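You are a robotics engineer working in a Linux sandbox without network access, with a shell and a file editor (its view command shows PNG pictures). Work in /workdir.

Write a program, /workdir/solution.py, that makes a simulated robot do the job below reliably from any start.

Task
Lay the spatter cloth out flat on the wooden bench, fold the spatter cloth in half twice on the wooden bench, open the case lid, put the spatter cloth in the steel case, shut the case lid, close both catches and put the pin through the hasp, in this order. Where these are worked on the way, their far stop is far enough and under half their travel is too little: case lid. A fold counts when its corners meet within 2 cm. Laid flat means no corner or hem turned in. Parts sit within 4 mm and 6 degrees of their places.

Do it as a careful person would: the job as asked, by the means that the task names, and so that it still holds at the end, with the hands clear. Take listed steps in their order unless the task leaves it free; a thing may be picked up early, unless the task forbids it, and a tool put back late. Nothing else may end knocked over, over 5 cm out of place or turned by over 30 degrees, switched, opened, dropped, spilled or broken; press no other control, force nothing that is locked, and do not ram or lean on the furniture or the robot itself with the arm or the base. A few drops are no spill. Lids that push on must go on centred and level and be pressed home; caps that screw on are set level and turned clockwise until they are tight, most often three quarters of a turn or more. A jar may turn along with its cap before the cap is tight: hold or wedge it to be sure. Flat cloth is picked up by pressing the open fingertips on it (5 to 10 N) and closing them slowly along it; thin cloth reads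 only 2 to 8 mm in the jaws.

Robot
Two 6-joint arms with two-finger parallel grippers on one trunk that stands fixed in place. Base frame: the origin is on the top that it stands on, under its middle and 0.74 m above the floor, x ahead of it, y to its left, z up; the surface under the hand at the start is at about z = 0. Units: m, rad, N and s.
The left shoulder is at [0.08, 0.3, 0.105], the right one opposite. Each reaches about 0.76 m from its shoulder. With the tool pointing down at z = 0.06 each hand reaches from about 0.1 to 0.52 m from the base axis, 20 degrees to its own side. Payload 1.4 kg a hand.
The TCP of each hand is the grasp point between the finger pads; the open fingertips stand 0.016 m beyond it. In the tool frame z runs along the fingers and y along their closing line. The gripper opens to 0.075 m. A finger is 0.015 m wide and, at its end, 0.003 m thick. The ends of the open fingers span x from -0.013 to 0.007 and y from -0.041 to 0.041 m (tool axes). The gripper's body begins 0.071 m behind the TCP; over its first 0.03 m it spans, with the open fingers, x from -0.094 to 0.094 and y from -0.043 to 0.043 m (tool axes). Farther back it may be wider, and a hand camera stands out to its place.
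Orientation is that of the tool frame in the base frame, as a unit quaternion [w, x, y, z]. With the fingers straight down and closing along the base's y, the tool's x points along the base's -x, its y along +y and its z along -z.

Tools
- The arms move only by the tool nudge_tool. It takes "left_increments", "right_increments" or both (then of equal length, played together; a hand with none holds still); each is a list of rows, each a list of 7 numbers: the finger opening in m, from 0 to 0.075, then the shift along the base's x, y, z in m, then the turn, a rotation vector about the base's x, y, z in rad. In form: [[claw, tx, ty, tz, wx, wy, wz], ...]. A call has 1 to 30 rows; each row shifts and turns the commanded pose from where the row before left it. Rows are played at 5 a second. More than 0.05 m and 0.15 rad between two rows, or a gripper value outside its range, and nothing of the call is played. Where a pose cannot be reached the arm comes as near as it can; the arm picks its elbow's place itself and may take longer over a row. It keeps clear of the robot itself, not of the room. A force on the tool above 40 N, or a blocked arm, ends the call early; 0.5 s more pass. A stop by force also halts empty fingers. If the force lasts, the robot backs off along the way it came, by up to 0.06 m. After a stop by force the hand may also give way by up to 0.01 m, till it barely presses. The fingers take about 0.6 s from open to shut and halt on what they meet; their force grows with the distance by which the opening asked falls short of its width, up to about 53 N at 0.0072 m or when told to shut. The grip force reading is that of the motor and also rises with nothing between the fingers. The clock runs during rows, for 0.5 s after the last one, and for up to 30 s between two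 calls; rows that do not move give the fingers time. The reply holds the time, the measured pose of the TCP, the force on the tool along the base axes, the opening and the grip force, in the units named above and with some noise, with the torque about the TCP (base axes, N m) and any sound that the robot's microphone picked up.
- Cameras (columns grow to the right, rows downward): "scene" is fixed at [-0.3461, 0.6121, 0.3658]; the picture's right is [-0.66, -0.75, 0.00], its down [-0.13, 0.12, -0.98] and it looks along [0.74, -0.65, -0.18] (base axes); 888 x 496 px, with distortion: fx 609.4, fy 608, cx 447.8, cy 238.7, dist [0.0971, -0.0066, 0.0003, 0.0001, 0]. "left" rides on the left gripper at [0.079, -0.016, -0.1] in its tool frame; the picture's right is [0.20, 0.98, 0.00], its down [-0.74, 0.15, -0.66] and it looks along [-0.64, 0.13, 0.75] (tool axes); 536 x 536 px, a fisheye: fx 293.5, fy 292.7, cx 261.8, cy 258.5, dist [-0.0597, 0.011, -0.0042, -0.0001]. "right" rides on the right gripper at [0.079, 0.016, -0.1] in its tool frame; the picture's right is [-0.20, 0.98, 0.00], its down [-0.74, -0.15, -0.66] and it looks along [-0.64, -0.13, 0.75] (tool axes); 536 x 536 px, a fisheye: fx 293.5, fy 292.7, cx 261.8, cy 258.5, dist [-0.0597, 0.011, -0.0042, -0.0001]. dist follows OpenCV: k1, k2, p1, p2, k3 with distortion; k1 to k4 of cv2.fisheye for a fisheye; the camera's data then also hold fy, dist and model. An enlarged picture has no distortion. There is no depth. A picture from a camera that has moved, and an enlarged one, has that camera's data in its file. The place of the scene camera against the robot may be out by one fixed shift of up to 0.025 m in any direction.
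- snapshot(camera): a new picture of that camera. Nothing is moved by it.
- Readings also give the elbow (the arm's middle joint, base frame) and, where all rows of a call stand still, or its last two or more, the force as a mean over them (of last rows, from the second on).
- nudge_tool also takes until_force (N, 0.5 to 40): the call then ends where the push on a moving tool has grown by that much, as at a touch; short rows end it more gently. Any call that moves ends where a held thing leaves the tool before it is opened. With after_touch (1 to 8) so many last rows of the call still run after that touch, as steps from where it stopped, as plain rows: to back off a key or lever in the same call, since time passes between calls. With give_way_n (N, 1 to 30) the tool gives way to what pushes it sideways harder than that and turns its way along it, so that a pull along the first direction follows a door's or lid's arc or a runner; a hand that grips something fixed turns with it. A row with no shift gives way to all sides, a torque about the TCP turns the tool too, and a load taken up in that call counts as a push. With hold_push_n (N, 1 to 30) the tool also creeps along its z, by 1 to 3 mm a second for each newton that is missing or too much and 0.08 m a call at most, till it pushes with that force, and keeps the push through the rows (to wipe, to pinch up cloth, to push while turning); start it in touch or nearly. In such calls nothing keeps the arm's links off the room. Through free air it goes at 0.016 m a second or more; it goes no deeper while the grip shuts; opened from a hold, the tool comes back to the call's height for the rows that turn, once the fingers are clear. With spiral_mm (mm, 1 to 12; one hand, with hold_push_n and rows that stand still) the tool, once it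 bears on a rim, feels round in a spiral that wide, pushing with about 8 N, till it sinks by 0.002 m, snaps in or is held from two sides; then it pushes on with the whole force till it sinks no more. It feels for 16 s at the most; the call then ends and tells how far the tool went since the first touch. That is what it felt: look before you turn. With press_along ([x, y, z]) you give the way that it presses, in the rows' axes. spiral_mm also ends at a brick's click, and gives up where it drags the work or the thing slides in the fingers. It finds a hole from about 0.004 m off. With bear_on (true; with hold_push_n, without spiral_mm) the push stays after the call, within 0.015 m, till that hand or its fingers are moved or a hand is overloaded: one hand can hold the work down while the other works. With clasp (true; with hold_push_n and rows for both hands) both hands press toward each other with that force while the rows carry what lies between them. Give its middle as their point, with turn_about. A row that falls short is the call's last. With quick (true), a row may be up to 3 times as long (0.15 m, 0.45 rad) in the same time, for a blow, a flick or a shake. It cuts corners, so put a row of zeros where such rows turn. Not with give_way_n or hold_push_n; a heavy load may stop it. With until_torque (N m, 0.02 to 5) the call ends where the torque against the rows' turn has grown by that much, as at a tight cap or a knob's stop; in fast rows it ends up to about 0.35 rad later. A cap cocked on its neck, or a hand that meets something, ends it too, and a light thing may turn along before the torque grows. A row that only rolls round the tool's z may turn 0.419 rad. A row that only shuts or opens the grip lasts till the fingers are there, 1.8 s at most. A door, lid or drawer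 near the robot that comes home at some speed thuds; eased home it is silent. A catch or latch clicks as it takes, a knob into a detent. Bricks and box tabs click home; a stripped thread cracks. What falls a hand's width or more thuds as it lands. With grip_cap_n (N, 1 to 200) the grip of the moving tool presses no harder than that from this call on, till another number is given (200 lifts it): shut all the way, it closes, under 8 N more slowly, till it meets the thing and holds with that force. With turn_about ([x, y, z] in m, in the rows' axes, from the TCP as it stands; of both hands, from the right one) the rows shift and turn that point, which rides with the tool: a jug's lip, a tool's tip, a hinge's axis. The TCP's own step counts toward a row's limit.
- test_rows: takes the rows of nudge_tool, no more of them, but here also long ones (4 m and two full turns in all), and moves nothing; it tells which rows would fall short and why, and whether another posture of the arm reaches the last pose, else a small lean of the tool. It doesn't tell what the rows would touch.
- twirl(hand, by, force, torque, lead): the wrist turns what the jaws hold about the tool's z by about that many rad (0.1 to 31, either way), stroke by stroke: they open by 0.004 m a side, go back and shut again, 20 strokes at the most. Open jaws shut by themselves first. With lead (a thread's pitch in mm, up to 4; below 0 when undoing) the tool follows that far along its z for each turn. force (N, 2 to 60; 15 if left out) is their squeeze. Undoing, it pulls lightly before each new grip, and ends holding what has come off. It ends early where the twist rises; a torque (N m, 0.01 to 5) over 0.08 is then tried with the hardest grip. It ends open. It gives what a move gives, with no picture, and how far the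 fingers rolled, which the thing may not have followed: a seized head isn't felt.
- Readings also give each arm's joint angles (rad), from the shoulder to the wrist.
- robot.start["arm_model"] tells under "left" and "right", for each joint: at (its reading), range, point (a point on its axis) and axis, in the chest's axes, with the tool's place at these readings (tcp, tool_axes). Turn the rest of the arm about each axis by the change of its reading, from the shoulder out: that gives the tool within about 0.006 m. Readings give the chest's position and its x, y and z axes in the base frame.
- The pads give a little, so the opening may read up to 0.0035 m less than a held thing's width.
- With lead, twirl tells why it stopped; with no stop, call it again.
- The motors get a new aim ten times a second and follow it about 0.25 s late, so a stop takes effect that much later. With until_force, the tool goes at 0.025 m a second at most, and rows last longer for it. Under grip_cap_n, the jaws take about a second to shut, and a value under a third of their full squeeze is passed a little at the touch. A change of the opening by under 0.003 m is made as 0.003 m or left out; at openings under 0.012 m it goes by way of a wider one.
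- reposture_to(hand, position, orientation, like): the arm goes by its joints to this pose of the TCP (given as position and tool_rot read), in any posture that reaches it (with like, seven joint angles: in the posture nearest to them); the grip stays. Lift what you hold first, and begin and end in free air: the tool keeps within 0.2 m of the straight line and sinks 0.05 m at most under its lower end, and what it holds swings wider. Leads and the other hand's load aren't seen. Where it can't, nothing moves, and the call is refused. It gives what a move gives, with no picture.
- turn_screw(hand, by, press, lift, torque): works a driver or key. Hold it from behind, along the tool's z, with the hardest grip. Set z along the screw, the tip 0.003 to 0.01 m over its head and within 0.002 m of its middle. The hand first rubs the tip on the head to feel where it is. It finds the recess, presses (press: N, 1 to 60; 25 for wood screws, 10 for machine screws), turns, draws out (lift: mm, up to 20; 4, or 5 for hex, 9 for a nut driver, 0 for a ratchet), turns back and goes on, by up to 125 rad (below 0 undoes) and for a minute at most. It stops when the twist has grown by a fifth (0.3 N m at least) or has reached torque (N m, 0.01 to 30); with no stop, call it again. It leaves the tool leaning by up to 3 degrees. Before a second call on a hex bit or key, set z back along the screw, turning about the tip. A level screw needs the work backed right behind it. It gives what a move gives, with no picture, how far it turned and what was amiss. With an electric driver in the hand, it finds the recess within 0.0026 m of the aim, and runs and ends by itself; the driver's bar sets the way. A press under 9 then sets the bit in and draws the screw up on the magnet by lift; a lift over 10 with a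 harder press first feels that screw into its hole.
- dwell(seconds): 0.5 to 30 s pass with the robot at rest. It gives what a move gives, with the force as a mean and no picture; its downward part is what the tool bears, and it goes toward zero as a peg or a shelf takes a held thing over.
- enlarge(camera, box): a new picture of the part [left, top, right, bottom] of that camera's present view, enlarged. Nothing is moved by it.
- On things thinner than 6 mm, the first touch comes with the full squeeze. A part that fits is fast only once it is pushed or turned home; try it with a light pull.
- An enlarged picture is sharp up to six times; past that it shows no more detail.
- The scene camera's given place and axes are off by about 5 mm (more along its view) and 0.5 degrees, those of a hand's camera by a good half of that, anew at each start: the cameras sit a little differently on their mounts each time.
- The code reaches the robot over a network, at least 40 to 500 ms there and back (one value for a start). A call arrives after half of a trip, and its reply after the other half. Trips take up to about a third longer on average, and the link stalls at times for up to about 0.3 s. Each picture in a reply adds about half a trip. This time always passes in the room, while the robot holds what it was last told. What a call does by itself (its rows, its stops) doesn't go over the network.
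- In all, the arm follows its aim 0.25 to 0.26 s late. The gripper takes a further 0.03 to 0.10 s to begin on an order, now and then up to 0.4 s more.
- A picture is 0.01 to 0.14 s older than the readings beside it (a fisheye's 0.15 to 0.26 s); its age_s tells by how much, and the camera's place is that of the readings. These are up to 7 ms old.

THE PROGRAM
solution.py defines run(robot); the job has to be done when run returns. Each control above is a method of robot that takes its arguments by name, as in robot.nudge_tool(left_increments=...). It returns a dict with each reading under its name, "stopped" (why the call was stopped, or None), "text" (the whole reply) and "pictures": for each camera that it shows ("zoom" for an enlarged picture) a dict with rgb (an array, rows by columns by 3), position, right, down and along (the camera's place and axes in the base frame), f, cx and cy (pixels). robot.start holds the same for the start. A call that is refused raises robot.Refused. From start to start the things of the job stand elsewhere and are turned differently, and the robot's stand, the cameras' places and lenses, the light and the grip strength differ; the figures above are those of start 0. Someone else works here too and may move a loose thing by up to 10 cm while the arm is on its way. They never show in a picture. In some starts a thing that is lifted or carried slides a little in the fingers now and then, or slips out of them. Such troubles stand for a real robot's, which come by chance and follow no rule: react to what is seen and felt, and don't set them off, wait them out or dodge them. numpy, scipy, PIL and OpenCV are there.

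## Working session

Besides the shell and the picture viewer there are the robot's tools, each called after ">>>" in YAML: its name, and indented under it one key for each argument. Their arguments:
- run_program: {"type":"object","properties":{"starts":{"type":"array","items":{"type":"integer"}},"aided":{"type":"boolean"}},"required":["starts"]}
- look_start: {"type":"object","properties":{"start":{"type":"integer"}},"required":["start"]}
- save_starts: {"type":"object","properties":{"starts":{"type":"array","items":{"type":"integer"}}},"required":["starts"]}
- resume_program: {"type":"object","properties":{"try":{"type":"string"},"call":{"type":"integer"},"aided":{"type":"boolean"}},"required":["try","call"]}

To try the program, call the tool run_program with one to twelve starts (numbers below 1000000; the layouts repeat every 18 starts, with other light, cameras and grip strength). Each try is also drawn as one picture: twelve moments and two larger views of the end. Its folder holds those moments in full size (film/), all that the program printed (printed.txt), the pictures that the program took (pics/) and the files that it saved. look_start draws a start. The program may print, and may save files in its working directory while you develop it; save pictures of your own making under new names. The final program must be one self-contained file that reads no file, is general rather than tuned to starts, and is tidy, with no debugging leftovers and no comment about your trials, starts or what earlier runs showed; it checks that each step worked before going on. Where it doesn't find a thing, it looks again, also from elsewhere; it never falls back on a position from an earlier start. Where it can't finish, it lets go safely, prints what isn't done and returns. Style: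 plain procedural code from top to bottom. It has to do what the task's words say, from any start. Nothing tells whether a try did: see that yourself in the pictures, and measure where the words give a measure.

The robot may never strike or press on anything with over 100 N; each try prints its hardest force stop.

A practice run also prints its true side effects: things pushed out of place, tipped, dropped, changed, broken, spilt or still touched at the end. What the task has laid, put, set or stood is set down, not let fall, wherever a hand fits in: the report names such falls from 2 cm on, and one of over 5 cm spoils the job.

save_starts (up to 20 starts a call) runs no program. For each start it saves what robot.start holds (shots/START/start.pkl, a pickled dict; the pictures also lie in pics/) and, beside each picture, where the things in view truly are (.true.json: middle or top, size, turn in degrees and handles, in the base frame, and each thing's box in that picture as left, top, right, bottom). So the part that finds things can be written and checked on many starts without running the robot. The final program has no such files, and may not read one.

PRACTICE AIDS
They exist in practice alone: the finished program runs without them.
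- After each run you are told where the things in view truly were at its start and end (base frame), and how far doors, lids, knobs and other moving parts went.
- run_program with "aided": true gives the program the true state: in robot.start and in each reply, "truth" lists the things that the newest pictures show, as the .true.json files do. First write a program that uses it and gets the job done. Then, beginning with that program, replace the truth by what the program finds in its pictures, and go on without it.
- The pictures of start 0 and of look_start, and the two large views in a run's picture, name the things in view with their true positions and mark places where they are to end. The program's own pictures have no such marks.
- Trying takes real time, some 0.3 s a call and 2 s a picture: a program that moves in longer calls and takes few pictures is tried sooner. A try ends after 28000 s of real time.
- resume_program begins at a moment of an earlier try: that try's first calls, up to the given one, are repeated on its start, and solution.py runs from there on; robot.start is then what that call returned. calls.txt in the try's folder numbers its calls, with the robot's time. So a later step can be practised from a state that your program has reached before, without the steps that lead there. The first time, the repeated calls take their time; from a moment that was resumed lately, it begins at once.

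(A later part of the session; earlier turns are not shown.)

```bash
cd /workdir; tail -n 30 runs/047_start214/log.txt | cut -c1-260; tail -n 14 runs/047_start214/calls.txt | cut -c1-420
```

```text
[216 t=365 w=659]     lay_flat/lay_sheet/hang/stretch l 3 tip [0.1051,-0.2015,0.2926] F [0.7,-2.2,1.4] M [0.03,0.05,0.02] w 0.002 27 
[216 t=365 w=659]     lay_flat/lay_sheet/hang/stretch r 3 tip [0.1047,-0.4644,0.305] F [-1.8,1.6,-0.6] M [0.02,0.0,-0.04] w 0.0023 14.6 
[216 t=365 w=659] span 0.2632 pull 1.939
[217 t=366 w=663]     lay_flat/lay_sheet/hang/stretch l 3 tip [0.1043,-0.2008,0.2927] F [0.5,-4.8,1.3] M [0.05,0.05,0.01] w 0.002 27.2 
[217 t=366 w=663]     lay_flat/lay_sheet/hang/stretch r 3 tip [0.1044,-0.4653,0.3035] F [-0.7,3.1,-2.3] M [-0.03,0.05,0.03] w 0.0023 13.9 
[217 t=366 w=663] span 0.2647 pull 4
[218 t=366 w=666]   view 48 None lay_flat/lay_sheet/hang [[0.09,-0.191,0.302],[0.108,-0.197,0.022],[0.106,-0.495,0.034],[0.109,-0.475,0.299]] 0.11 0.315
[218 t=366 w=666] carry left room 0.1444 clear 0.08172 jump 0.1076 z [0.71,-0.19,-0.67] y [0.69,0.02,0.73]
[218 t=366 w=666] carry right room 0.115 clear 0.08172 jump 0.03559 z [0.51,0.15,-0.85] y [0.86,0.02,0.52]
[219 t=368 w=670]     lay_sheet/draw/carry l 2 tip [0.1222,-0.1968,0.2917] F [-1.8,-0.2,-2.7] M [-0.03,0.04,0.01] w 0.002 26.7 
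[219 t=368 w=670]     lay_sheet/draw/carry r 2 tip [0.1236,-0.4606,0.2847] F [0.8,0.7,0.6] M [0.08,0.04,-0.05] w 0.0023 14.3 
[220 t=369 w=672]     lay_flat/lay_sheet/draw/settle l 1 tip [0.1254,-0.1986,0.2792] F [0.5,-2.5,0.7] M [0.01,0.07,-0.02] w 0.002 26.9 
[220 t=369 w=674] carry left room 0.1446 clear 0.0258 jump 0.09378 z [0.03,0.0,-1.0] y [1.0,0.08,0.03]
[220 t=369 w=674] carry right room 0.135 clear 0.01565 jump 0.1163 z [-0.21,0.18,-0.96] y [0.97,0.1,-0.2]
[221 t=375 w=692]     lay_sheet/draw/carry l 21 tip [-0.1598,-0.1996,0.0314] F [0.6,-3.4,0.7] M [0.0,-0.02,-0.03] w 0.002 27.7 
[221 t=375 w=692]     lay_sheet/draw/carry r 21 tip [-0.1654,-0.4609,0.0294] F [-2.0,1.5,-0.7] M [0.07,-0.02,-0.02] w 0.0023 14.5 
[222 t=376 w=695]     lay_flat/lay_sheet/draw/settle l 1 tip [-0.1682,-0.1998,0.0276] F [0.6,-1.7,0.6] M [-0.01,-0.03,-0.02] w 0.002 26.9 
[222 t=376 w=695]     lay_flat/lay_sheet/draw/settle r 1 tip [-0.1659,-0.4618,0.0295] F [0.8,1.1,-0.8] M [0.02,0.0,-0.03] w 0.0023 14.6 
[223 t=377 w=697]     lay_flat/lay_sheet/draw/settle r 1 tip [-0.1668,-0.4617,0.0298] F [0.8,0.9,0.2] M [0.06,-0.04,-0.05] w 0.0023 14.6 
[224 t=379 w=702]     lay_flat/lay_sheet/let_go/fingers l 4 tip [-0.171,-0.1919,0.0267] F [0.7,-0.7,-0.5] M [0.03,-0.02,0.0] w 0.0601 0.1 
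[224 t=379 w=702]     lay_flat/lay_sheet/let_go/fingers r 4 tip [-0.1675,-0.4632,0.0283] F [0.8,-0.3,1.2] M [0.03,0.09,0.02] w 0.0597 0 
[224 t=379 w=702] carry left room 0.1847 clear 0.03168 jump 0.04986 z [0.04,-0.01,-1.0] y [1.0,0.08,0.04]
[224 t=379 w=702] carry right room 0.1154 clear 0.01525 jump 0.18 z [0.22,0.02,-0.97] y [0.96,0.17,0.22]
[225 t=380 w=703]     lay_sheet/let_go/carry l 5 tip [-0.1718,-0.1907,0.0412] F [0.9,-2.4,0.1] M [0.02,0.0,-0.02] w 0.0601 0.1 
[225 t=380 w=703]     lay_sheet/let_go/carry r 5 tip [-0.1669,-0.4643,0.0302] F [0.3,0.5,-0.7] M [-0.01,-0.02,0.0] w 0.0597 0.1 
[226 t=384 w=706]     survey/park/travel l 16 tip [-0.0517,0.1773,0.1913] F [2.0,-0.7,1.3] M [0.01,0.04,-0.02] w 0.0749 0.1 
[227 t=388 w=709]     survey/look_over/travel r 22 tip [-0.0483,-0.6852,0.3487] F [0.4,-0.4,1.9] M [0.01,0.01,0.01] w 0.0745 0.1 stopped in row 12 (right hand): the force on the tool passed its limit at 40 N (the readings are from after the stop); the commande
[228 t=389 w=710]     put_down/fingers l 2 tip [-0.0526,0.1772,0.1914] F [1.2,-0.2,0.1] M [-0.01,-0.01,0.0] w 0.0749 0  stops so far: 1, the hardest at 40 N
[229 t=390 w=711]     put_down/fingers r 2 tip [-0.0483,-0.6852,0.3487] F [-0.5,-1.3,1.1] M [0.04,0.01,0.03] w 0.0745 0.1  stops so far: 1, the hardest at 40 N
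[229 t=390 w=711] END
216 364.9 s nudge_tool
217 366.2 s nudge_tool
218 366.4 s snapshot
219 367.8 s nudge_tool
220 368.8 s nudge_tool
221 375.1 s nudge_tool
222 376.1 s nudge_tool
223 377.0 s nudge_tool
224 379.0 s nudge_tool
225 380.2 s nudge_tool
226 384.4 s nudge_tool
227 387.8 s nudge_tool
228 388.9 s nudge_tool
229 389.9 s nudge_tool
```

```bash
cd /workdir; cat src/dev.py; cat src/h_case.py; ls runs/047_start214 | head -30
```

```text
import pickle, time, traceback, collections
LOG = []; TXT = []; D = SimpleNamespace(calls=0, t0=time.time(), truth={}, start=None, case0=None)
def fmt(x):
    if isinstance(x, (np.ndarray, list, tuple)):
        try: return str(np.round(np.array(x, float), 4).tolist()).replace(' ', '')
        except Exception: return str(x)
    return f'{x:.4g}' if isinstance(x, (float, np.floating)) else str(x)
def note(*a):
    TXT.append(f'[{D.calls} t={S.reply["clock"]:.0f} w={time.time()-D.t0:.0f}] ' + ' '.join(map(fmt, a)))
def keep_view(view):
    v = dict(view); v['png'] = cv2.imencode('.jpg', v.pop('rgb'), [cv2.IMWRITE_JPEG_QUALITY, 97, cv2.IMWRITE_JPEG_SAMPLING_FACTOR, cv2.IMWRITE_JPEG_SAMPLING_FACTOR_444])[1]; v['call'] = D.calls; v['truth'] = dict(D.truth); v['case'] = S.case
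    v['where'] = [f.name for f in traceback.extract_stack()[-7:-2] if f.name[0] != '<']; v['errors'] = S.errors[view['hand']] if view.get('hand') in SIDE else None
    LOG.append(v)
    t = D.truth['spatter cloth']
    note('  view', len(LOG) - 1, view.get('hand'), '/'.join(v['where'][-3:]), in_bench(true_corners()).round(3), t['lies_open'], t['top_z'])
BLANK = dict(now=-1, centre=[0, 0, 0], yaw=0, own_corners=np.zeros((4, 3)), lies_open=-1, top_z=-1)
def take_truth(r):
    for t in (r.get('truth') or [])[::-1]:
        if t['name'] == 'steel case':
            k = [k for k in t if k.startswith('top') and np.size(t[k]) == 3]
            if not k: continue
            t = dict(t, centre=t[k[0]])
        D.truth[t['name']] = {**BLANK, **t}
    if D.case0 is None and D.truth['steel case'] is not BLANK: D.case0 = np.array(D.truth['steel case']['centre']) * [1, 1, 0]
class Proxy:
    def __init__(self, robot):
        self.r = robot; self.start = robot.start; self.Refused = robot.Refused
        D.truth = {k: BLANK for k in ('spatter cloth', 'steel case', 'case lid', 'locking pin')}; take_truth(robot.start)
    def __getattr__(self, name):
        def call(**kw):
            if S.reply['clock'] > LIMIT and not getattr(D, 'over', 0): D.over = 1; raise RuntimeError('time')
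            r = getattr(self.r, name)(**kw); D.calls += 1; take_truth(r)
            if 'left_position' in r:
                S.reply = r
                where = '/'.join(f.name for f in traceback.extract_stack()[-6:-1] if f.name not in ('play', 'follow', 'run', 'main', '<module>'))
                extra = [l for l in r['text'].split('\n') if l and not l.startswith(('left', 'right', 'chest', 'clock'))]
                for h in SIDE:
                    if h + '_increments' in kw or kw.get('hand') == h or name == 'dwell':
                        note('   ', where, h[0], len(kw.get(h + '_increments', [])), 'tip', in_bench(tip_pose(h)[0]), 'F', r[h + '_force'], 'M', r[h + '_moment'], 'w', r[h + '_grip_width'], r[h + '_grip_force'], r['stopped'] or '', *extra)
            return r
        return call
def dump():
    pickle.dump(dict(views=LOG, state={k: v for k, v in vars(S).items() if k not in ('robot', 'reply', 'random')}, start=D.start, case0=D.case0), open('log.pkl', 'wb'))
    open('log.txt', 'w').write('\n'.join(TXT) + '\n')
def scene(tag=''):
    v = dict(S.robot.snapshot(camera='scene')['pictures']['scene']); keep_view(v)
main, LIMIT = run, 1250
def run(robot):
    robot = Proxy(robot)
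    try: main(robot)
    except Exception:
        TXT.append(traceback.format_exc()); print(traceback.format_exc()[-200:])
    finally: dump()
def in_truth(p):
    return at_bench(*(np.array(p, float) - (0 if D.case0 is None else D.case0)).T)
def true_corners():
    return in_truth(D.truth['spatter cloth']['own_corners'])
def state(tag):
    T=D.truth['spatter cloth']; c=in_bench(true_corners())
    note('STATE',tag,T['lies_open'],T['top_z'],c.round(3),'pairs mm',[round(1000*size(c[i]-c[j])) for i,j in ((0,1),(3,2),(0,3),(1,2),(0,2),(1,3))]); LOG[-1]['tag']=str(tag)
def truth_of(p):
    d=size((true_corners()-p)[:,:2]); return f'c{d.argmin()}:{1000*d.min():.0f}'
def dev_resume(robot, keep_case=False):
    import zlib, base64
    S.reply=robot.start
    robot.start=dict(robot.start,pictures={h:robot.snapshot(camera=h)['pictures'][h] for h in SIDE}); begin(robot)
    saved=pickle.loads(zlib.decompress(base64.b64decode(SAVED)))
    D.start=min(saved,key=lambda s:min(size(np.array(saved[s]['q'])-joints(h)).min() for h in SIDE))
    vars(S).update(saved[D.start]['state']); D.case0=saved[D.start]['case0']; S.lid_open=False
    if not keep_case: S.case=S.bench
    S.grip={h:(width(h) if width(h)>.01 else 0) for h in SIDE}; note('resumed',D.start,time.time()%10000)
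def dev_start(robot):
    import zlib, base64
    begin(robot); saved=pickle.loads(zlib.decompress(base64.b64decode(SAVED)))
    far=lambda s:size(np.array(saved[s]['scene'])-robot.start['pictures']['scene']['position'])
    D.start=min(saved,key=far)
    if far(D.start)>1e-4: D.start=-1; find_case()
    else:
        st=saved[D.start]['state']; S.errors=st['errors']; S.case=S.bench=st['bench']; D.case0=saved[D.start]['case0']
        for hand in SIDE: shift([hand], [-0.08, 0, 0.02]); park(hand)
    note('start',D.start); S.near={hand:near_edge(hand) for hand in SIDE}; clear_lane()
def true_box():
    c=true_corners()*[1,1,0]; return c[np.argsort((heading(c-c.mean(0))-S.bench[2]-np.pi/2)%(2*np.pi))]


# ---------------------------------------------------------------- the lid and the catches

HINGE, HANDLE = np.array([0, 0.115, 0.05]), np.array([0, -0.065, 0.081])  # in the case's frame, when shut
LID_STOP = np.radians(102)
CATCH_PIVOT, CATCH_TAB = np.array([0, -0.118, 0.015]), np.array([0, -0.135, 0.0625])
CATCH_OPEN, CATCH_X = np.radians(50), (-0.07, 0.07)


def swung(points, pivot, angle):
    """Where points of the case lie in the room when turned by angles about an axis along the hinge."""
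    return at_case(*np.moveaxis((turn(0, angle) @ (points - pivot)[..., None])[..., 0] + pivot, -1, 0))


def best_path(hand, options, grip, **room):
    """Of several (cost, fingertip places, tool axes), the one that leaves the arm the most room."""
    costs = []
    for cost, tips, R in options:
        q = joints_at(hand, np.r_[tips, tips - 0.045 * R[:, :, 2]], np.r_[R, R])
        costs.append(cost + np.nan_to_num(strain(hand, q, grip, **room) + 0.03 * (q[:, 4:] ** 2).sum(1), nan=1e6).max())
    note("best_path", hand, min(costs), options[np.argmin(costs)][2][0][:, 2], options[np.argmin(costs)][2][0][:, 0])  # dev
    if min(costs) > 6:
        raise Failed("a place is out of reach")
    return options[np.argmin(costs)][1:]


def swing_lid(first, last):
    """Take the lid's handle with the left hand and swing it from one angle to another. True if the hand kept it."""
    angles, options = np.linspace(first, last, 30), []
    for x, lean, share in itertools.product((0, 0.02), np.arange(-0.4, 1.01, 0.1), (0.7, 0.6, 0.5)):
        R = turn(2, S.case[2]) @ turn(0, -share * angles) @ hand_axes(0, lean)
        options.append((5 * x + lean ** 2 + (0.7 - share) ** 2, swung(HANDLE + [x, 0, 0], HINGE, -angles) + 0.011 * R[:, :, 2], R))
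    tips, R = best_path("left", options, 0.012, case=False)
    travel("left", joints_at("left", tips[0] - 0.045 * R[0, :, 2], R[0]), grip=0.032)
    look("left")  # dev
    go("left", tips[0] - 0.018 * R[0, :, 2], R[0], step=0.02)
    settle({"left": tips[0] - 0.018 * R[0, :, 2]}, 0.002)
    shift(["left"], 0.018 * R[0, :, 2], 0.01)
    settle({"left": tips[0]}, 0.003)
    fingers(["left"], [0] * 6, grip_cap_n=15)
    look("left")  # dev
    path = joints_at("left", tips, R)
    kept = 0.004 < width("left") < 0.02 and not follow({"left": path[:26]}, 0.015) and not follow({"left": path[25:]}, 0.005)
    kept = kept and 0.004 < width("left") < 0.02
    note("lid", kept, tip_pose("left")[0] - tips[-1], D.truth["case lid"]["now"])  # dev
    scene()  # dev
    fingers(["left"], [0.02, 0.03, 0.03], grip_cap_n=200)
    shift(["left"], -0.045 * R[-1, :, 2], 0.02)
    return kept


def open_lid():
    for _ in range(3):
        if not locate_case("right"):
            break
        park("right")
        swing_lid(0, LID_STOP + 0.02)
        if lid_is_up():
            S.lid_open = True
            return
    raise Failed("the lid is not open")


def lid_is_up():
    """True if the green of the lid stands high behind the hinge."""
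    S.lid_open, was_open = True, S.lid_open
    park("left")
    x, y = np.meshgrid(np.linspace(-0.08, 0.08, 5), np.linspace(-0.1, -0.03, 4))
    spots = swung(np.stack([x, y, 0 * x + 0.05], -1), HINGE, -LID_STOP)
    view = look_over("right", spots, distance=0.45, from_side=True)
    S.lid_open = was_open
    green = sample(view, greenness(view["rgb"]), spots)
    note("lid up?", np.mean(green > 0.1), D.truth["case lid"]["now"])  # dev
    return np.mean(green > 0.1) > 0.6


def shut_lid():
    for _ in range(3):
        park("right")
        swing_lid(LID_STOP, -0.03)
        if not lid_is_up():
            S.lid_open = False
            if locate_case("right"):
                return
            break
    raise Failed("the lid is not shut")


def clicked():
    return "click" in S.reply["text"]


def push_catch(x):
    """Lift a catch's tab along its arc on the slanting side of the right hand's shut fingers. True if it clicks home."""
    angles, options, inward = np.linspace(CATCH_OPEN + 0.2, 0.1, 20), [], level(S.case[2] + np.pi / 2)
    tabs = swung(CATCH_TAB + [x, 0, 0], CATCH_PIVOT, angles)
    for slant, roll, bearing in itertools.product((0.7, 0.8, 0.9), np.arange(4) * np.pi / 2, (-0.2, 0, 0.2)):
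        R = turn(2, heading(inward) + bearing) @ turn(1, -slant) @ turn(2, roll) @ DOWN
        face = unit(np.cross(R[:, 2], -level(S.case[2])))
        thick = np.interp(face @ R[:, 0], [-1, 0, 1], [0.016, 0.006, 0.008])
        options.append(((slant - 0.8) ** 2 + bearing ** 2, tabs + 0.011 * R[:, 2] - thick * face, np.array([R] * len(tabs))))
    tips, R = best_path("right", options, 0, case=False)
    ready = tips[0] - 0.04 * inward + 0.015 * UP
    travel("right", joints_at("right", ready + 0.04 * UP, R[0]), grip=0, floor=0.02)
    go("right", ready, R[0], step=0.02)
    go("right", tips[0], R[0], step=0.015)
    settle({"right": tips[0]}, 0.002)
    stopped = follow({"right": joints_at("right", tips, R)}, 0.006)
    for _ in range(8):
        if clicked() or stopped or -(S.reply["right_force"] @ inward) > 15:
            break
        stopped = shift(["right"], 0.004 * inward)
    home = clicked()
    shift(["right"], -0.05 * R[0, :, 2] - 0.02 * inward)
    scene(); note("catch", home, [(k, t["now"]) for k, t in D.truth.items() if "catch" in k])  # dev
    return home or clicked()


def close_catches():
    for x in CATCH_X:
        if not (push_catch(x) or locate_case("right") and push_catch(x)):
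            raise Failed("a catch did not click")
calls.txt
film
film.png
log.pkl
log.txt
pics
printed.txt
solution.py
```

```bash
cd /workdir; grep -h "stopped in row" runs/047_start214/log.txt; echo; grep -h "stopped" runs/04[4-7]_start*/log.txt | grep -v "push on the tool\|has grown" | cut -c1-400 | head -30; cat runs/047_start214/printed.txt | tail -5
```

```text
[227 t=388 w=709]     survey/look_over/travel r 22 tip [-0.0483,-0.6852,0.3487] F [0.4,-0.4,1.9] M [0.01,0.01,0.01] w 0.0745 0.1 stopped in row 12 (right hand): the force on the tool passed its limit at 40 N (the readings are from after the stop); the commanded pose is now the measured one stops so far: 1, the hardest at 40 N stopped in row 12 (right hand): the force on the tool passed its limit at 40 N (the readings are from after the stop); the commanded pose is now the measured one

[178 t=351 w=702]     lay_flat/take_near_corners/take_corners/pinch l 13 tip [-0.1336,-0.1994,0.0018] F [0.9,0.1,1.0] M [0.05,-0.01,0.03] w 0.004 0.6 stopped in row 11 (right hand): the held thing left the tool; the commanded pose is now the measured one stopped in row 11 (right hand): the held thing left the tool; the commanded pose is now the measured one
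[178 t=351 w=702]     lay_flat/take_near_corners/take_corners/pinch r 13 tip [-0.1506,-0.4665,0.0032] F [-0.5,1.1,0.1] M [0.04,-0.01,0.04] w 0.0046 0.1 stopped in row 11 (right hand): the held thing left the tool; the commanded pose is now the measured one stopped in row 11 (right hand): the held thing left the tool; the commanded pose is now the measured one
[222 t=437 w=911]     fold_first/raise_middle/pinch l 13 tip [-0.0455,-0.2086,0.0019] F [-0.7,0.2,0.0] M [0.02,0.01,0.01] w 0.004 0 stopped in row 11 (right hand): the held thing left the tool; the commanded pose is now the measured one stopped in row 11 (right hand): the held thing left the tool; the commanded pose is now the measured one
[222 t=437 w=911]     fold_first/raise_middle/pinch r 13 tip [-0.0677,-0.4763,0.0033] F [-1.1,-0.3,0.5] M [0.01,0.05,0.0] w 0.0033 1.2 stopped in row 11 (right hand): the held thing left the tool; the commanded pose is now the measured one stopped in row 11 (right hand): the held thing left the tool; the commanded pose is now the measured one
[248 t=396 w=959]     ridge/pinch r 18 tip [-0.091,-0.333,0.0026] F [0.1,-0.3,0.8] M [-0.02,0.02,0.01] w 0.0191 0.3 stopped in row 12 (right hand): the held thing left the tool; the commanded pose is now the measured one stopped in row 12 (right hand): the held thing left the tool; the commanded pose is now the measured one
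[302 t=465 w=1251]     _run_code r 12 tip [0.0185,-0.4393,0.0091] F [0.1,-0.8,1.9] M [-0.03,0.01,-0.01] w 0.0198 0 stopped in row 5 (right hand): the force on the tool passed its limit at 40 N (the readings are from after the stop); the commanded pose is now the measured one stops so far: 1, the hardest at 40 N stopped in row 5 (right hand): the force on the tool passed its limit at 40 N (the read
[303 t=607 w=1299]     lay_flat/take_near_corners/take_corners/pinch l 13 tip [-0.2642,-0.2353,0.0049] F [-0.2,-0.2,0.7] M [0.01,0.0,0.05] w 0.0032 0.7 stopped in row 11 (left hand): the held thing left the tool; the commanded pose is now the measured one stopped in row 11 (left hand): the held thing left the tool; the commanded pose is now the measured one
[303 t=607 w=1299]     lay_flat/take_near_corners/take_corners/pinch r 13 tip [-0.2461,-0.4313,0.0067] F [0.3,-0.4,-0.3] M [0.03,-0.03,-0.02] w 0.0042 0.2 stopped in row 11 (left hand): the held thing left the tool; the commanded pose is now the measured one stopped in row 11 (left hand): the held thing left the tool; the commanded pose is now the measured one
    stopped = play({hand: [[0, *(-0.003 * SIDE[hand] * way), 0, 0, 0], [0] * 7, [0] * 7] for hand in SIDE})
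[239 t=424 w=983]     ridge/pinch r 18 tip [-0.1892,-0.338,-0.0008] F [1.4,-0.9,-0.1] M [-0.02,0.04,-0.04] w 0.0186 0.2 stopped in row 12 (right hand): the held thing left the tool; the commanded pose is now the measured one stopped in row 12 (right hand): the held thing left the tool; the commanded pose is now the measured one
[125 t=228 w=476]     fold_first/raise_middle/pinch l 13 tip [-0.1193,-0.2053,0.0021] F [0.0,0.4,0.5] M [-0.02,0.02,-0.02] w 0.0101 0.1 stopped in row 9 (left hand): the held thing left the tool; the commanded pose is now the measured one stopped in row 9 (left hand): the held thing left the tool; the commanded pose is now the measured one
[125 t=228 w=476]     fold_first/raise_middle/pinch r 13 tip [-0.1281,-0.4732,0.002] F [-0.1,0.1,-0.4] M [0.03,0.03,0.0] w 0.0105 0.1 stopped in row 9 (left hand): the held thing left the tool; the commanded pose is now the measured one stopped in row 9 (left hand): the held thing left the tool; the commanded pose is now the measured one
[196 t=357 w=764]     fold_first/raise_middle/pinch l 13 tip [-0.1243,-0.2045,0.0034] F [1.0,-2.2,-0.1] M [-0.01,-0.01,-0.03] w 0.0074 0 stopped in row 10 (left hand): the held thing left the tool; the commanded pose is now the measured one stopped in row 10 (left hand): the held thing left the tool; the commanded pose is now the measured one
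[196 t=357 w=764]     fold_first/raise_middle/pinch r 13 tip [-0.1296,-0.4692,0.0028] F [-0.4,1.1,-0.4] M [0.01,0.04,0.0] w 0.009 0.1 stopped in row 10 (left hand): the held thing left the tool; the commanded pose is now the measured one stopped in row 10 (left hand): the held thing left the tool; the commanded pose is now the measured one
[209 t=404 w=1088]     unfold/unfold/shake_out/pinch r 11 tip [-0.0909,-0.3066,0.0029] F [-1.2,-0.2,0.4] M [-0.04,0.0,0.01] w 0.0227 0.1 stopped in row 4 (right hand): the held thing left the tool; the commanded pose is now the measured one stopped in row 4 (right hand): the held thing left the tool; the commanded pose is now the measured one
[162 t=287 w=735]     fold_twice/fold_second/pull_ridge/pinch r 18 tip [-0.1736,-0.333,0.0004] F [0.4,0.7,-0.1] M [-0.03,0.01,0.0] w 0.0223 0 stopped in row 11 (right hand): the held thing left the tool; the commanded pose is now the measured one stopped in row 11 (right hand): the held thing left the tool; the commanded pose is now the measured one
[422 t=714 w=1905]     lay_flat/take_near_corners/take_corners/pinch l 13 tip [-0.2157,-0.3573,0.0126] F [0.3,-1.0,-0.2] M [-0.02,0.03,-0.03] w 0.0106 27.2 stopped in row 11 (right hand): the held thing left the tool; the commanded pose is now the measured one stopped in row 11 (right hand): the held thing left the tool; the commanded pose is now the measured one
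[422 t=714 w=1905]     lay_flat/take_near_corners/take_corners/pinch r 13 tip [-0.2356,-0.4509,0.0038] F [-0.8,-0.1,1.4] M [0.02,-0.09,-0.01] w 0.0041 1.5 stopped in row 11 (right hand): the held thing left the tool; the commanded pose is now the measured one stopped in row 11 (right hand): the held thing left the tool; the commanded pose is now the measured one
[445 t=756 w=2037]     lay_sheet/let_go/carry l 4 tip [-0.2485,-0.2712,0.0249] F [-0.2,-0.2,0.5] M [0.05,0.01,-0.04] w 0.0601 0 stopped in row 2 (right hand): the arm was blocked (arm near the robot's body); the commanded pose is now the measured one stops so far: 1 stopped in row 2 (right hand): the arm was blocked (arm near the robot's body); the commanded pose is now the measured one
[445 t=756 w=2037]     lay_sheet/let_go/carry r 4 tip [-0.2478,-0.3876,0.0339] F [0.5,0.5,0.6] M [0.04,0.03,-0.02] w 0.0603 0 stopped in row 2 (right hand): the arm was blocked (arm near the robot's body); the commanded pose is now the measured one stops so far: 1 stopped in row 2 (right hand): the arm was blocked (arm near the robot's body); the commanded pose is now the measured one
[130 t=236 w=585]     fold_twice/fold_first/raise_middle/pinch l 13 tip [-0.0806,-0.1981,0.003] F [0.3,-0.7,0.5] M [0.02,0.0,-0.04] w 0.0032 0.9 stopped in row 11 (left hand): the held thing left the tool; the commanded pose is now the measured one stopped in row 11 (left hand): the held thing left the tool; the commanded pose is now the measured one
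[130 t=236 w=585]     fold_twice/fold_first/raise_middle/pinch r 13 tip [-0.0795,-0.4686,0.0042] F [0.7,0.5,0.9] M [-0.04,0.05,0.01] w 0.0032 0.7 stopped in row 11 (left hand): the held thing left the tool; the commanded pose is now the measured one stopped in row 11 (left hand): the held thing left the tool; the commanded pose is now the measured one
[173 t=304 w=794]     fold_twice/fold_second/pull_ridge/pinch r 18 tip [-0.1213,-0.3328,0.0034] F [1.4,0.1,0.2] M [0.01,-0.01,0.0] w 0.0226 0.1 stopped in row 11 (right hand): the held thing left the tool; the commanded pose is now the measured one stopped in row 11 (right hand): the held thing left the tool; the commanded pose is now the measured one
[214 t=373 w=1045]     unfold/unfold/shake_out/pinch r 11 tip [-0.0585,-0.3061,0.0041] F [0.2,1.0,-0.5] M [-0.01,-0.01,0.03] w 0.0038 0 stopped in row 9 (right hand): the held thing left the tool; the commanded pose is now the measured one stopped in row 9 (right hand): the held thing left the tool; the commanded pose is now the measured one
[236 t=412 w=1111]     unfold/unfold/shake_out/pinch r 11 tip [-0.0503,-0.3103,0.0043] F [0.4,0.4,-0.1] M [-0.02,0.0,0.0] w 0.0035 0.1 stopped in row 9 (right hand): the held thing left the tool; the commanded pose is now the measured one stopped in row 9 (right hand): the held thing left the tool; the commanded pose is now the measured one
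[357 t=628 w=1697]     lay_flat/take_near_corners/take_corners/pinch l 13 tip [-0.2042,-0.2029,0.0024] F [0.2,-0.4,0.8] M [0.0,0.0,-0.02] w 0.0035 1 stopped in row 11 (left hand): the held thing left the tool; the commanded pose is now the measured one stopped in row 11 (left hand): the held thing left the tool; the commanded pose is now the measured one
[357 t=628 w=1697]     lay_flat/take_near_corners/take_corners/pinch r 13 tip [-0.1685,-0.4625,0.004] F [-0.6,-0.2,-0.2] M [-0.01,-0.03,-0.02] w 0.0049 0.1 stopped in row 11 (left hand): the held thing left the tool; the commanded pose is now the measured one stopped in row 11 (left hand): the held thing left the tool; the commanded pose is now the measured one
[161 t=322 w=796]     fold_twice/fold_second/pull_ridge/pinch r 18 tip [-0.0876,-0.325,0.0032] F [0.3,-0.2,0.3] M [0.01,0.03,0.06] w 0.0145 0.1 stopped in row 13 (right hand): the held thing left the tool; the commanded pose is now the measured one stopped in row 13 (right hand): the held thing left the tool; the commanded pose is now the measured one
[361 t=702 w=1724]     move_pin/set_down/travel l 16 tip [-0.175,-0.0032,0.0563] F [0.2,0.4,-1.4] M [0.0,0.04,0.0] w 0 39 stopped in row 1 (left hand): the held thing left the tool; the commanded pose is now the measured one stopped in row 1 (left hand): the held thing left the tool; the commanded pose is now the measured one
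[235 t=373 w=790]     lay_flat/take_near_corners/take_corners/pinch l 13 tip [-0.1142,-0.1998,-0.0006] F [-0.1,0.2,-0.3] M [-0.01,0.0,0.01] w 0.0103 0 stopped in row 9 (left hand): the held thing left the tool; the commanded pose is now the measured one stopped in row 9 (left hand): the held thing left the tool; the commanded pose is now the measured one
Stopped: the right arm met something on its way. Not done: lay the cloth flat and fold it twice, open the lid, put the cloth in the case, shut the lid, close the catches, put the pin through the hasp.
```

```bash
cd /workdir; cat src/a_geom.py | sed -n 1,120p
```

```text
"""Lay the spatter cloth flat, fold it twice, shut it in the steel case, close the catches and pin the hasp."""
import contextlib
import itertools
from types import SimpleNamespace

import cv2
import numpy as np
from scipy.ndimage import label, map_coordinates
from scipy.optimize import least_squares
from scipy.spatial.transform import Rotation
from scipy.stats import theilslopes

# ---------------------------------------------------------------- the arms

SIDE = {"left": 1.0, "right": -1.0}
OTHER = {"left": "right", "right": "left"}
JOINT_LOW = np.array([-2.5, -1.536, 0.4, -1.536, -1.536, -2.059])
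JOINT_HIGH = np.array([2.5, 2.059, 3.054, 1.536, 1.536, 2.059])
DOWN = np.diag([-1.0, 1.0, -1.0])
UP = np.array([0.0, 0.0, 1.0])
TIP = np.array([0.003, 0.0, 0.016])  # between the fingertips, in tool axes
OPEN = 0.075

S = SimpleNamespace()  # what the program knows of the robot and the bench


class Failed(Exception):
    """A step could not be done."""


def unit(v):
    v = np.asarray(v, float)
    return v / (np.linalg.norm(v, axis=-1, keepdims=True) + 1e-12)


def size(v):
    return np.linalg.norm(v, axis=-1)


def turn(axis, angle):
    """Rotation matrices about the x, y or z axis (0, 1, 2)."""
    angle = np.asarray(angle, float)
    i, j = (axis + 1) % 3, (axis + 2) % 3
    R = np.zeros(angle.shape + (3, 3))
    R[..., axis, axis] = 1
    R[..., i, i] = R[..., j, j] = np.cos(angle)
    R[..., j, i] = np.sin(angle)
    R[..., i, j] = -np.sin(angle)
    return R


def spin(vector):
    return Rotation.from_rotvec(vector).as_matrix()


def arm_base(hand):
    return np.array([0.06, 0.3 * SIDE[hand], 0.105])


def links(hand, q):
    """Origin and axes of the upper arm, the forearm, the wrist and the tool at joint angles q."""
    q = np.moveaxis(np.asarray(q, float), -1, 0)
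    post = turn(2, q[0])
    upper = post @ turn(1, q[1])
    fore = upper @ turn(1, q[2])
    wrist = fore @ turn(1, q[3])
    tool = wrist @ turn(0, q[4]) @ turn(2, q[5])
    shoulder = arm_base(hand) + post @ [0.02, 0, 0]
    elbow = shoulder + upper @ [0, 0, 0.264]
    swivel = elbow + fore @ [-0.06, 0, 0.245] + wrist @ [0, 0, 0.074]
    return (shoulder, upper), (elbow, fore), (swivel, wrist), (swivel + tool @ [0.044, 0, 0.1663], tool)


def forward(hand, q):
    return links(hand, q)[3]


def inverse(hand, p, R):
    """Joint angles for TCP poses; NaN where the arm is too short."""
    w = p - R @ [0.044, 0, 0.1663] - arm_base(hand)
    post = np.arctan2(w[..., 1], w[..., 0])
    M = turn(2, -post) @ R
    pitch = (np.arctan2(M[..., 0, 2], M[..., 2, 2]) + 1) % (2 * np.pi) - 1
    out = size(w[..., :2]) - 0.02 - 0.074 * np.sin(pitch)
    up = w[..., 2] - 0.074 * np.cos(pitch)
    a, b = 0.264, np.hypot(0.06, 0.245)
    cosine = (out ** 2 + up ** 2 - a ** 2 - b ** 2) / (2 * a * b)
    bend = np.arccos(np.where(abs(cosine) > 1, np.nan, cosine))
    lift = np.arctan2(out, up) - np.arctan2(b * np.sin(bend), a + b * np.cos(bend))
    elbow = bend + np.arctan2(0.06, 0.245)
    swing = -np.arcsin(np.clip(M[..., 1, 2], -1, 1))
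    return np.stack([post, lift, elbow, pitch - lift - elbow, swing, np.arctan2(M[..., 1, 0], M[..., 1, 1])], -1)


def joint_room(q):
    """How far the tightest joint is from its limit, or the wrist from over the base; negative out of reach."""
    pitch = np.cumsum(q[..., 1:4], -1)
    out = 0.02 + np.sin(pitch) @ [0.264, 0.245, 0.074] - 0.06 * np.cos(pitch[..., 1])
    return np.nan_to_num(np.minimum(np.minimum(q - JOINT_LOW, JOINT_HIGH - q).min(-1), 4 * (out - 0.05)), nan=-1.0)


def read_joints(reply, hand):
    j, s = reply[hand + "_joint angles"], -SIDE[hand]
    return np.array([s * j[0], j[1], j[3], j[4], s * (j[5] - np.pi / 2), s * j[6]])


def true_tool(hand, q, errors):
    """The true TCP pose at readings q. errors: joint offsets, base shift, camera shift and turn, base tilt."""
    p, R = forward(hand, q + errors[:6])
    tilt = spin([*errors[15:], 0])
    return (p - arm_base(hand)) @ tilt.T + arm_base(hand) + errors[6:9], tilt @ R


def readings_for(hand, p, R):
    """The joint readings at which the TCP truly has this pose."""
    errors = S.errors[hand]
    tilt = spin([*errors[15:], 0])
    return inverse(hand, (p - arm_base(hand) - errors[6:9]) @ tilt + arm_base(hand), tilt.T @ R) - errors[:6]
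```

View /workdir/runs/047_start214/film.png

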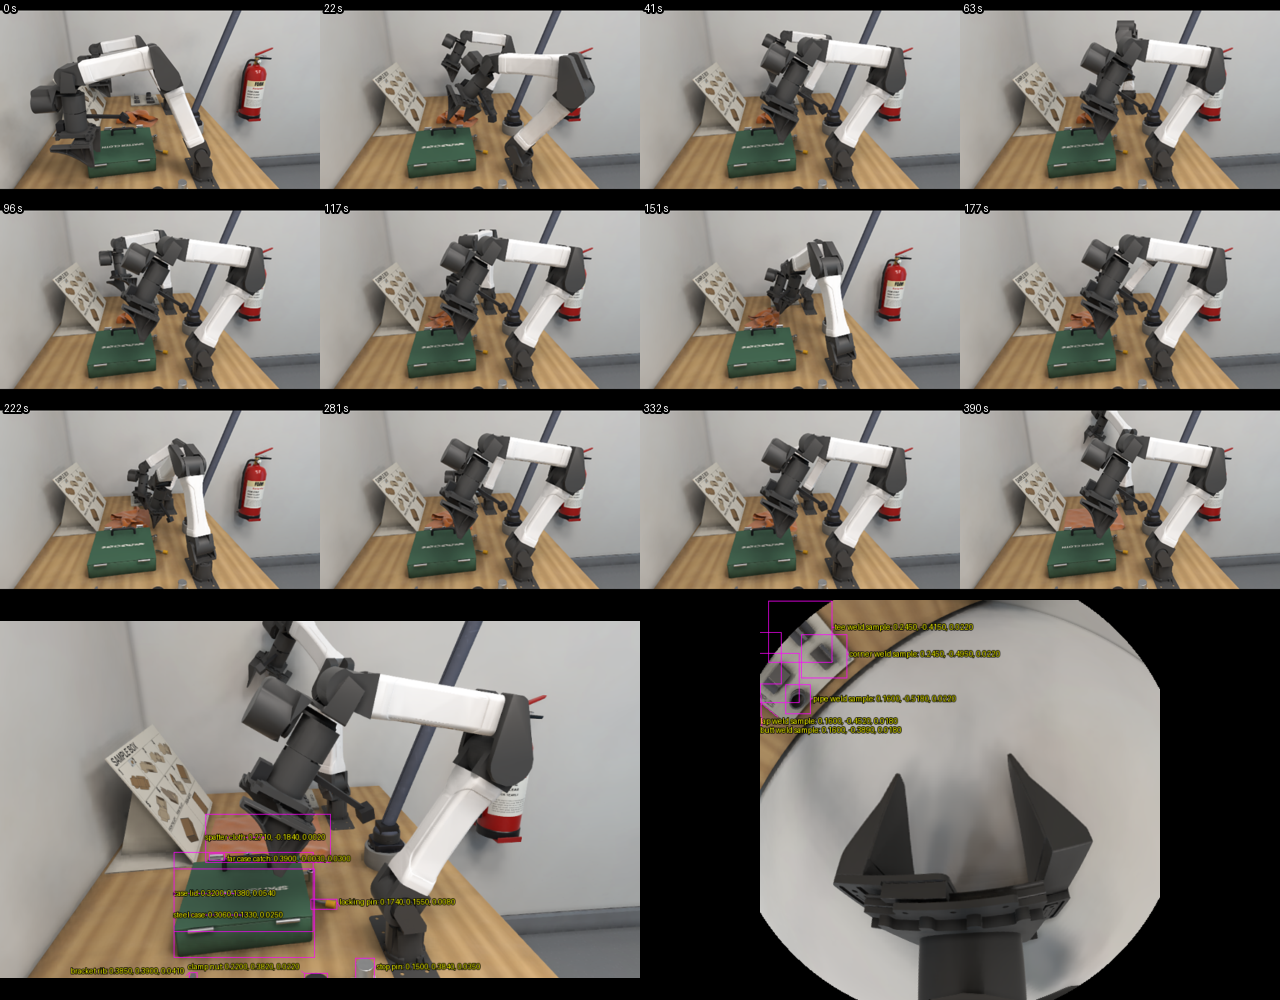

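```bash
cd /workdir; grep -n "lies_in_case" runs/047_start202/log.txt | head -3 | cut -c1-200; n=$(grep -n "lies_in_case" runs/047_start202/log.txt | head -1 | cut -d: -f1); sed -n "$((n-9)),$((n+5))p" runs/047_start202/log.txt | cut -c1-230; echo; n=$(grep -n "kept from" runs/047_start211/log.txt | head -1 | cut -d: -f1); sed -n "$((n-22)),$((n+5))p" runs/047_start211/log.txt | cut -c1-230
```

```text
607:[430 t=726 w=1421]     lies_in_case/look_over/travel r 26 tip [-0.151,-0.0712,0.398] F [-0.2,-1.1,-0.4] M [0.03,0.0,0.02] w 0.075 0 
608:[431 t=726 w=1423]   view 104 right stow/lies_in_case/look_over [[0.082,0.064,0.008],[0.079,0.063,0.014],[0.089,0.053,0.005],[0.083,0.056,0.006]] 0.27 0.027
609:[432 t=730 w=1428]     lies_in_case/look_over/travel r 13 tip [-0.0603,-0.0098,0.1522] F [-0.1,-0.2,-0.1] M [0.02,0.03,-0.05] w 0.075 0 
[424 t=716 w=1393]     drape/draw/carry r 11 tip [0.006,-0.0664,0.0277] F [0.0,0.4,0.2] M [0.01,0.01,0.0] w 0.0033 53.8 
[425 t=717 w=1397]     lay_in_case/drape/draw/settle r 1 tip [0.0016,-0.0696,0.0158] F [2.9,1.6,1.9] M [0.09,0.01,-0.04] w 0.0033 53.6 
[426 t=718 w=1401]     lay_in_case/drape/draw/settle r 1 tip [0.0034,-0.0686,0.0223] F [2.0,1.9,0.9] M [0.05,0.04,-0.02] w 0.0033 54.3 
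[427 t=718 w=1403]   view 103 right stow/lay_in_case/drape [[0.082,0.064,0.008],[0.079,0.063,0.014],[0.089,0.053,0.005],[0.083,0.056,0.006]] 0.25 0.038
[427 t=718 w=1403] STATE draped 0.25 0.038 [[0.082,0.064,0.008],[0.079,0.063,0.014],[0.089,0.053,0.005],[0.083,0.056,0.006]] pairs mm [7.0,7.0,8.0,17.0,13.0,11.0]
[427 t=718 w=1403] lean [0.1241,0.0559,-0.9907]
[428 t=720 w=1411]     stow/lay_in_case/slip_off/fingers r 4 tip [0.0009,-0.0702,0.0222] F [-1.0,-0.4,0.7] M [0.03,0.04,-0.01] w 0.0223 0 
[428 t=720 w=1411] carry right room 0.1427 clear 0.01194 jump 0.09244 z [0.04,0.35,-0.94] y [0.0,0.94,0.35]
[429 t=722 w=1417]     lay_in_case/slip_off/carry r 8 tip [0.0001,-0.0844,0.0904] F [-0.9,-0.8,-1.4] M [-0.03,-0.02,-0.01] w 0.0223 0.1 
[430 t=726 w=1421]     lies_in_case/look_over/travel r 26 tip [-0.151,-0.0712,0.398] F [-0.2,-1.1,-0.4] M [0.03,0.0,0.02] w 0.075 0 
[431 t=726 w=1423]   view 104 right stow/lies_in_case/look_over [[0.082,0.064,0.008],[0.079,0.063,0.014],[0.089,0.053,0.005],[0.083,0.056,0.006]] 0.27 0.027
[432 t=730 w=1428]     lies_in_case/look_over/travel r 13 tip [-0.0603,-0.0098,0.1522] F [-0.1,-0.2,-0.1] M [0.02,0.03,-0.05] w 0.075 0 
[433 t=730 w=1429]   view 105 right stow/lies_in_case/look_over [[0.082,0.064,0.008],[0.079,0.063,0.014],[0.089,0.053,0.005],[0.083,0.056,0.006]] 0.27 0.027
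[433 t=730 w=1429] STATE stowed 0.27 0.027 [[0.082,0.064,0.008],[0.079,0.063,0.014],[0.089,0.053,0.005],[0.083,0.056,0.006]] pairs mm [7.0,7.0,8.0,17.0,13.0,11.0]
[433 t=730 w=1429] in case 4.402e-05 2.036e-05

[143 t=251 w=448]     pull_out/drag/lift_off/shift r 3 tip [-0.1884,-0.4629,0.0718] F [0.7,0.5,-1.2] M [0.04,-0.04,-0.02] w 0 37 
[144 t=257 w=454]     survey/park/travel l 27 tip [-0.1044,0.1781,0.1937] F [0.1,-1.5,1.5] M [0.01,-0.01,0.0] w 0.0751 0.2 
[145 t=262 w=457]     survey/look_over/travel r 16 tip [-0.1339,-0.345,0.1662] F [1.5,-0.2,1.7] M [-0.03,0.03,-0.01] w 0.0751 0.1 
[146 t=262 w=459]   view 37 right take_near_corners/survey/look_over [[-0.161,-0.184,0.003],[0.04,-0.246,0.001],[-0.145,-0.381,0.002],[-0.178,-0.469,0.001]] 0.47 0.057
[147 t=267 w=463]     survey/look_over/travel r 21 tip [-0.1735,-0.3593,0.1895] F [-1.3,0.6,0.4] M [-0.01,0.01,0.0] w 0.0751 0.1 
[148 t=267 w=465]   view 38 right take_near_corners/survey/look_over [[-0.161,-0.184,0.003],[0.04,-0.246,0.001],[-0.145,-0.381,0.002],[-0.178,-0.469,0.001]] 0.47 0.057
[149 t=272 w=470]     survey/look_over/travel r 16 tip [-0.1361,-0.384,0.1445] F [1.0,1.1,0.4] M [-0.01,0.02,-0.02] w 0.0751 0 
[150 t=272 w=472]   view 39 right take_near_corners/survey/look_over [[-0.161,-0.184,0.003],[0.04,-0.246,0.001],[-0.145,-0.381,0.002],[-0.178,-0.469,0.001]] 0.47 0.057
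[151 t=275 w=475]     survey/look_over/travel r 10 tip [-0.1157,-0.332,0.1494] F [-0.1,-0.9,-1.2] M [0.06,-0.02,-0.04] w 0.0751 0 
[152 t=275 w=476]   view 40 right take_near_corners/survey/look_over [[-0.161,-0.184,0.003],[0.04,-0.246,0.001],[-0.145,-0.381,0.002],[-0.178,-0.469,0.001]] 0.47 0.057
[152 t=275 w=476] STATE near 0.47 0.057 [[-0.161,-0.184,0.003],[0.04,-0.246,0.001],[-0.145,-0.381,0.002],[-0.178,-0.469,0.001]] pairs mm [210.0,94.0,286.0,229.0,198.0,312.0]
[152 t=275 w=476] flat? 0.466 [0.2071,0.2856,0.0998,0.2612] [0.3088,0.3083]
[152 t=275 w=477] ends 0.2888 c0:1 4.5 1 c3:5 2 0.01379
[152 t=275 w=477] drag left -0.1143 [-0.1452,-0.1998,0.0] [-0.1802,-0.199,0.0] right -0.07252 [-0.1638,-0.4599,-0.0] [-0.1797,-0.461,0.0]
[153 t=282 w=483]     set_on/hover/travel r 23 tip [-0.1794,-0.4656,0.0895] F [0.3,-0.7,0.3] M [0.01,-0.01,-0.02] w 0 36 
[153 t=282 w=483] FAILED File "solution.py", line 1150, in drag
    set_on(stroke, 6, from_outside)
    ~~~~~~^^^^^^^^^^^^^^^^^^^^^^^^^
  File "solution.py", line 1114, in set_on
    hover(hand, stroke.start + ahead, R, 0)
    ~~~~~^^^^^^^^^^^^^^^^^^^^^^^^^^^^^^^^^^
  File "solution.py", line 717, in hover
    raise Failed(f"the {hand} arm was kept from its place")
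<run_path>.Failed: the right arm was kept from its place

[154 t=283 w=485]     __exit__/another_try/put_down/fingers l 2 tip [-0.1051,0.1782,0.1928] F [0.2,-0.3,-0.5] M [0.02,-0.01,-0.01] w 0.0751 0 
[155 t=284 w=486]     __exit__/another_try/put_down/fingers r 2 tip [-0.1788,-0.4646,0.09] F [-0.4,-0.6,-0.8] M [-0.02,0.03,0.01] w 0.04 0.1 
[156 t=286 w=487]     __exit__/another_try/put_down/shift r 3 tip [-0.1806,-0.4644,0.155] F [0.1,0.6,-1.1] M [0.01,-0.04,0.0] w 0.04 0.1 
```

```bash
cd /workdir; cat > /tmp/e1.py <<'E'
import re,glob,sys
tot=0
for f in sorted(glob.glob('runs/04[4-7]_start*/log.txt')):
    T={}
    for l in open(f.replace('log.txt','calls.txt')):
        p=l.split()
        try: T[int(p[0])]=float(p[1])
        except: pass
    seen=set()
    for l in open(f):
        m=re.match(r'\[(\d+) t=\d+ w=\d+\]\s+(\S+) ([lr]) (\d+) tip (\S+)',l)
        if not m: continue
        k=int(m[1]); n=int(m[4])
        if k in seen or k not in T or k-1 not in T: continue
        seen.add(k); tot+=1
        dt=T[k]-T[k-1]
        if dt<0.2*n+0.45 and 'stopped' not in l: print(f[5:-8],k,m[2],m[3],n,'dt %.1f'%dt,m[5])
print(tot)
E
python3 /tmp/e1.py | tail -40
```

```text
045_start7 422 lay_flat/lay_sheet/hang/stretch l 3 dt 0.9 [0.0235,-0.1942,0.2884]
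046_start10 341 pull_out/drag/set_on/bear_down r 5 dt 0.8 [-0.2954,-0.4431,0.0353]
046_start109 256 __exit__/another_try/put_down/shift l 3 dt 1.0 [-0.0565,-0.2085,0.0869]
046_start115 137 __exit__/another_try/put_down/shift l 3 dt 0.8 [-0.1244,-0.2111,0.0669]
046_start115 181 __exit__/another_try/put_down/shift l 3 dt 0.8 [-0.0731,-0.2113,0.1204]
046_start115 470 push_back/drag/lift_off/shift l 3 dt 1.0 [-0.2024,-0.1939,0.0146]
046_start116 150 drag/set_on/bear_down r 3 dt 1.0 [-0.1849,-0.4423,0.0431]
046_start116 155 drag/set_on/bear_down/shift r 2 dt 0.8 [-0.1849,-0.4422,0.0431]
046_start116 156 pull_out/drag/set_on/bear_down r 5 dt 0.8 [-0.1849,-0.4422,0.0431]
046_start116 294 __exit__/another_try/put_down/shift l 3 dt 1.0 [-0.0901,-0.1829,0.1078]
046_start116 296 __exit__/another_try/put_down/shift r 3 dt 1.0 [-0.0867,-0.4718,0.1171]
046_start116 350 lay_sheet/let_go/carry l 5 dt 1.0 [-0.1706,-0.1945,0.0421]
046_start116 361 drag/set_on/bear_down r 3 dt 0.8 [-0.1919,-0.4451,0.0525]
046_start116 366 drag/set_on/bear_down/shift r 2 dt 0.7 [-0.1919,-0.4451,0.0525]
046_start116 367 pull_out/drag/set_on/bear_down r 5 dt 0.8 [-0.1919,-0.4451,0.0525]
046_start116 465 lay_sheet/let_go/carry l 6 dt 1.0 [-0.1708,-0.1862,0.037]
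046_start120 242 __exit__/another_try/put_down/shift r 3 dt 1.0 [-0.1207,-0.4438,0.1253]
046_start16 90 pull_out/drag/set_on/bear_down r 5 dt 0.9 [-0.1498,-0.4706,0.013]
046_start16 128 pull_out/drag/set_on/bear_down r 5 dt 0.8 [-0.1547,-0.4745,0.0104]
046_start16 194 lay_sheet/let_go/carry l 6 dt 1.1 [-0.1724,-0.1954,0.0365]
046_start6 183 __exit__/another_try/put_down/shift l 3 dt 0.9 [-0.0756,-0.2007,0.074]
047_start198 186 __exit__/another_try/put_down/shift l 3 dt 0.9 [-0.0261,-0.2021,0.116]
047_start201 370 move_pin/set_down/go l 3 dt 0.8 [-0.1341,-0.1866,0.0506]
047_start202 124 drag/set_on/bear_down/shift r 2 dt 0.8 [-0.2389,-0.4592,0.0185]
047_start202 125 pull_out/drag/set_on/bear_down r 5 dt 0.8 [-0.2389,-0.4592,0.0185]
047_start202 430 lies_in_case/look_over/travel r 26 dt 3.5 [-0.151,-0.0712,0.398]
047_start204 365 bring_pin/move_pin/take_pin/shift r 3 dt 0.8 [-0.2025,0.1104,0.0453]
047_start206 118 pull_out/drag/set_on/bear_down r 5 dt 0.9 [-0.1366,-0.4642,0.0421]
047_start206 163 pull_out/drag/set_on/bear_down r 5 dt 0.8 [-0.1537,-0.4468,0.0418]
047_start206 239 lay_sheet/let_go/carry l 5 dt 1.1 [-0.171,-0.1916,0.0387]
047_start206 307 pull_out/drag/set_on/bear_down r 5 dt 0.9 [-0.1607,-0.4665,0.0097]
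047_start207 324 pull_out/drag/set_on/bear_down r 5 dt 1.0 [-0.2081,-0.4483,0.0214]
047_start207 364 pull_out/drag/set_on/bear_down r 5 dt 1.0 [-0.2162,-0.44,0.0342]
047_start210 192 __exit__/another_try/put_down/shift l 3 dt 0.8 [-0.1239,-0.2046,0.0844]
047_start210 278 __exit__/another_try/put_down/shift l 3 dt 1.0 [-0.1294,-0.2048,0.0929]
047_start210 402 __exit__/another_try/put_down/shift l 3 dt 0.8 [-0.1236,-0.203,0.0817]
047_start214 121 pull_out/drag/set_on/bear_down r 5 dt 0.9 [-0.1405,-0.4659,0.0113]
047_start214 162 pull_out/drag/set_on/bear_down r 5 dt 0.9 [-0.1448,-0.4759,0.021]
047_start214 225 lay_sheet/let_go/carry l 5 dt 1.2 [-0.1718,-0.1907,0.0412]
16013
```

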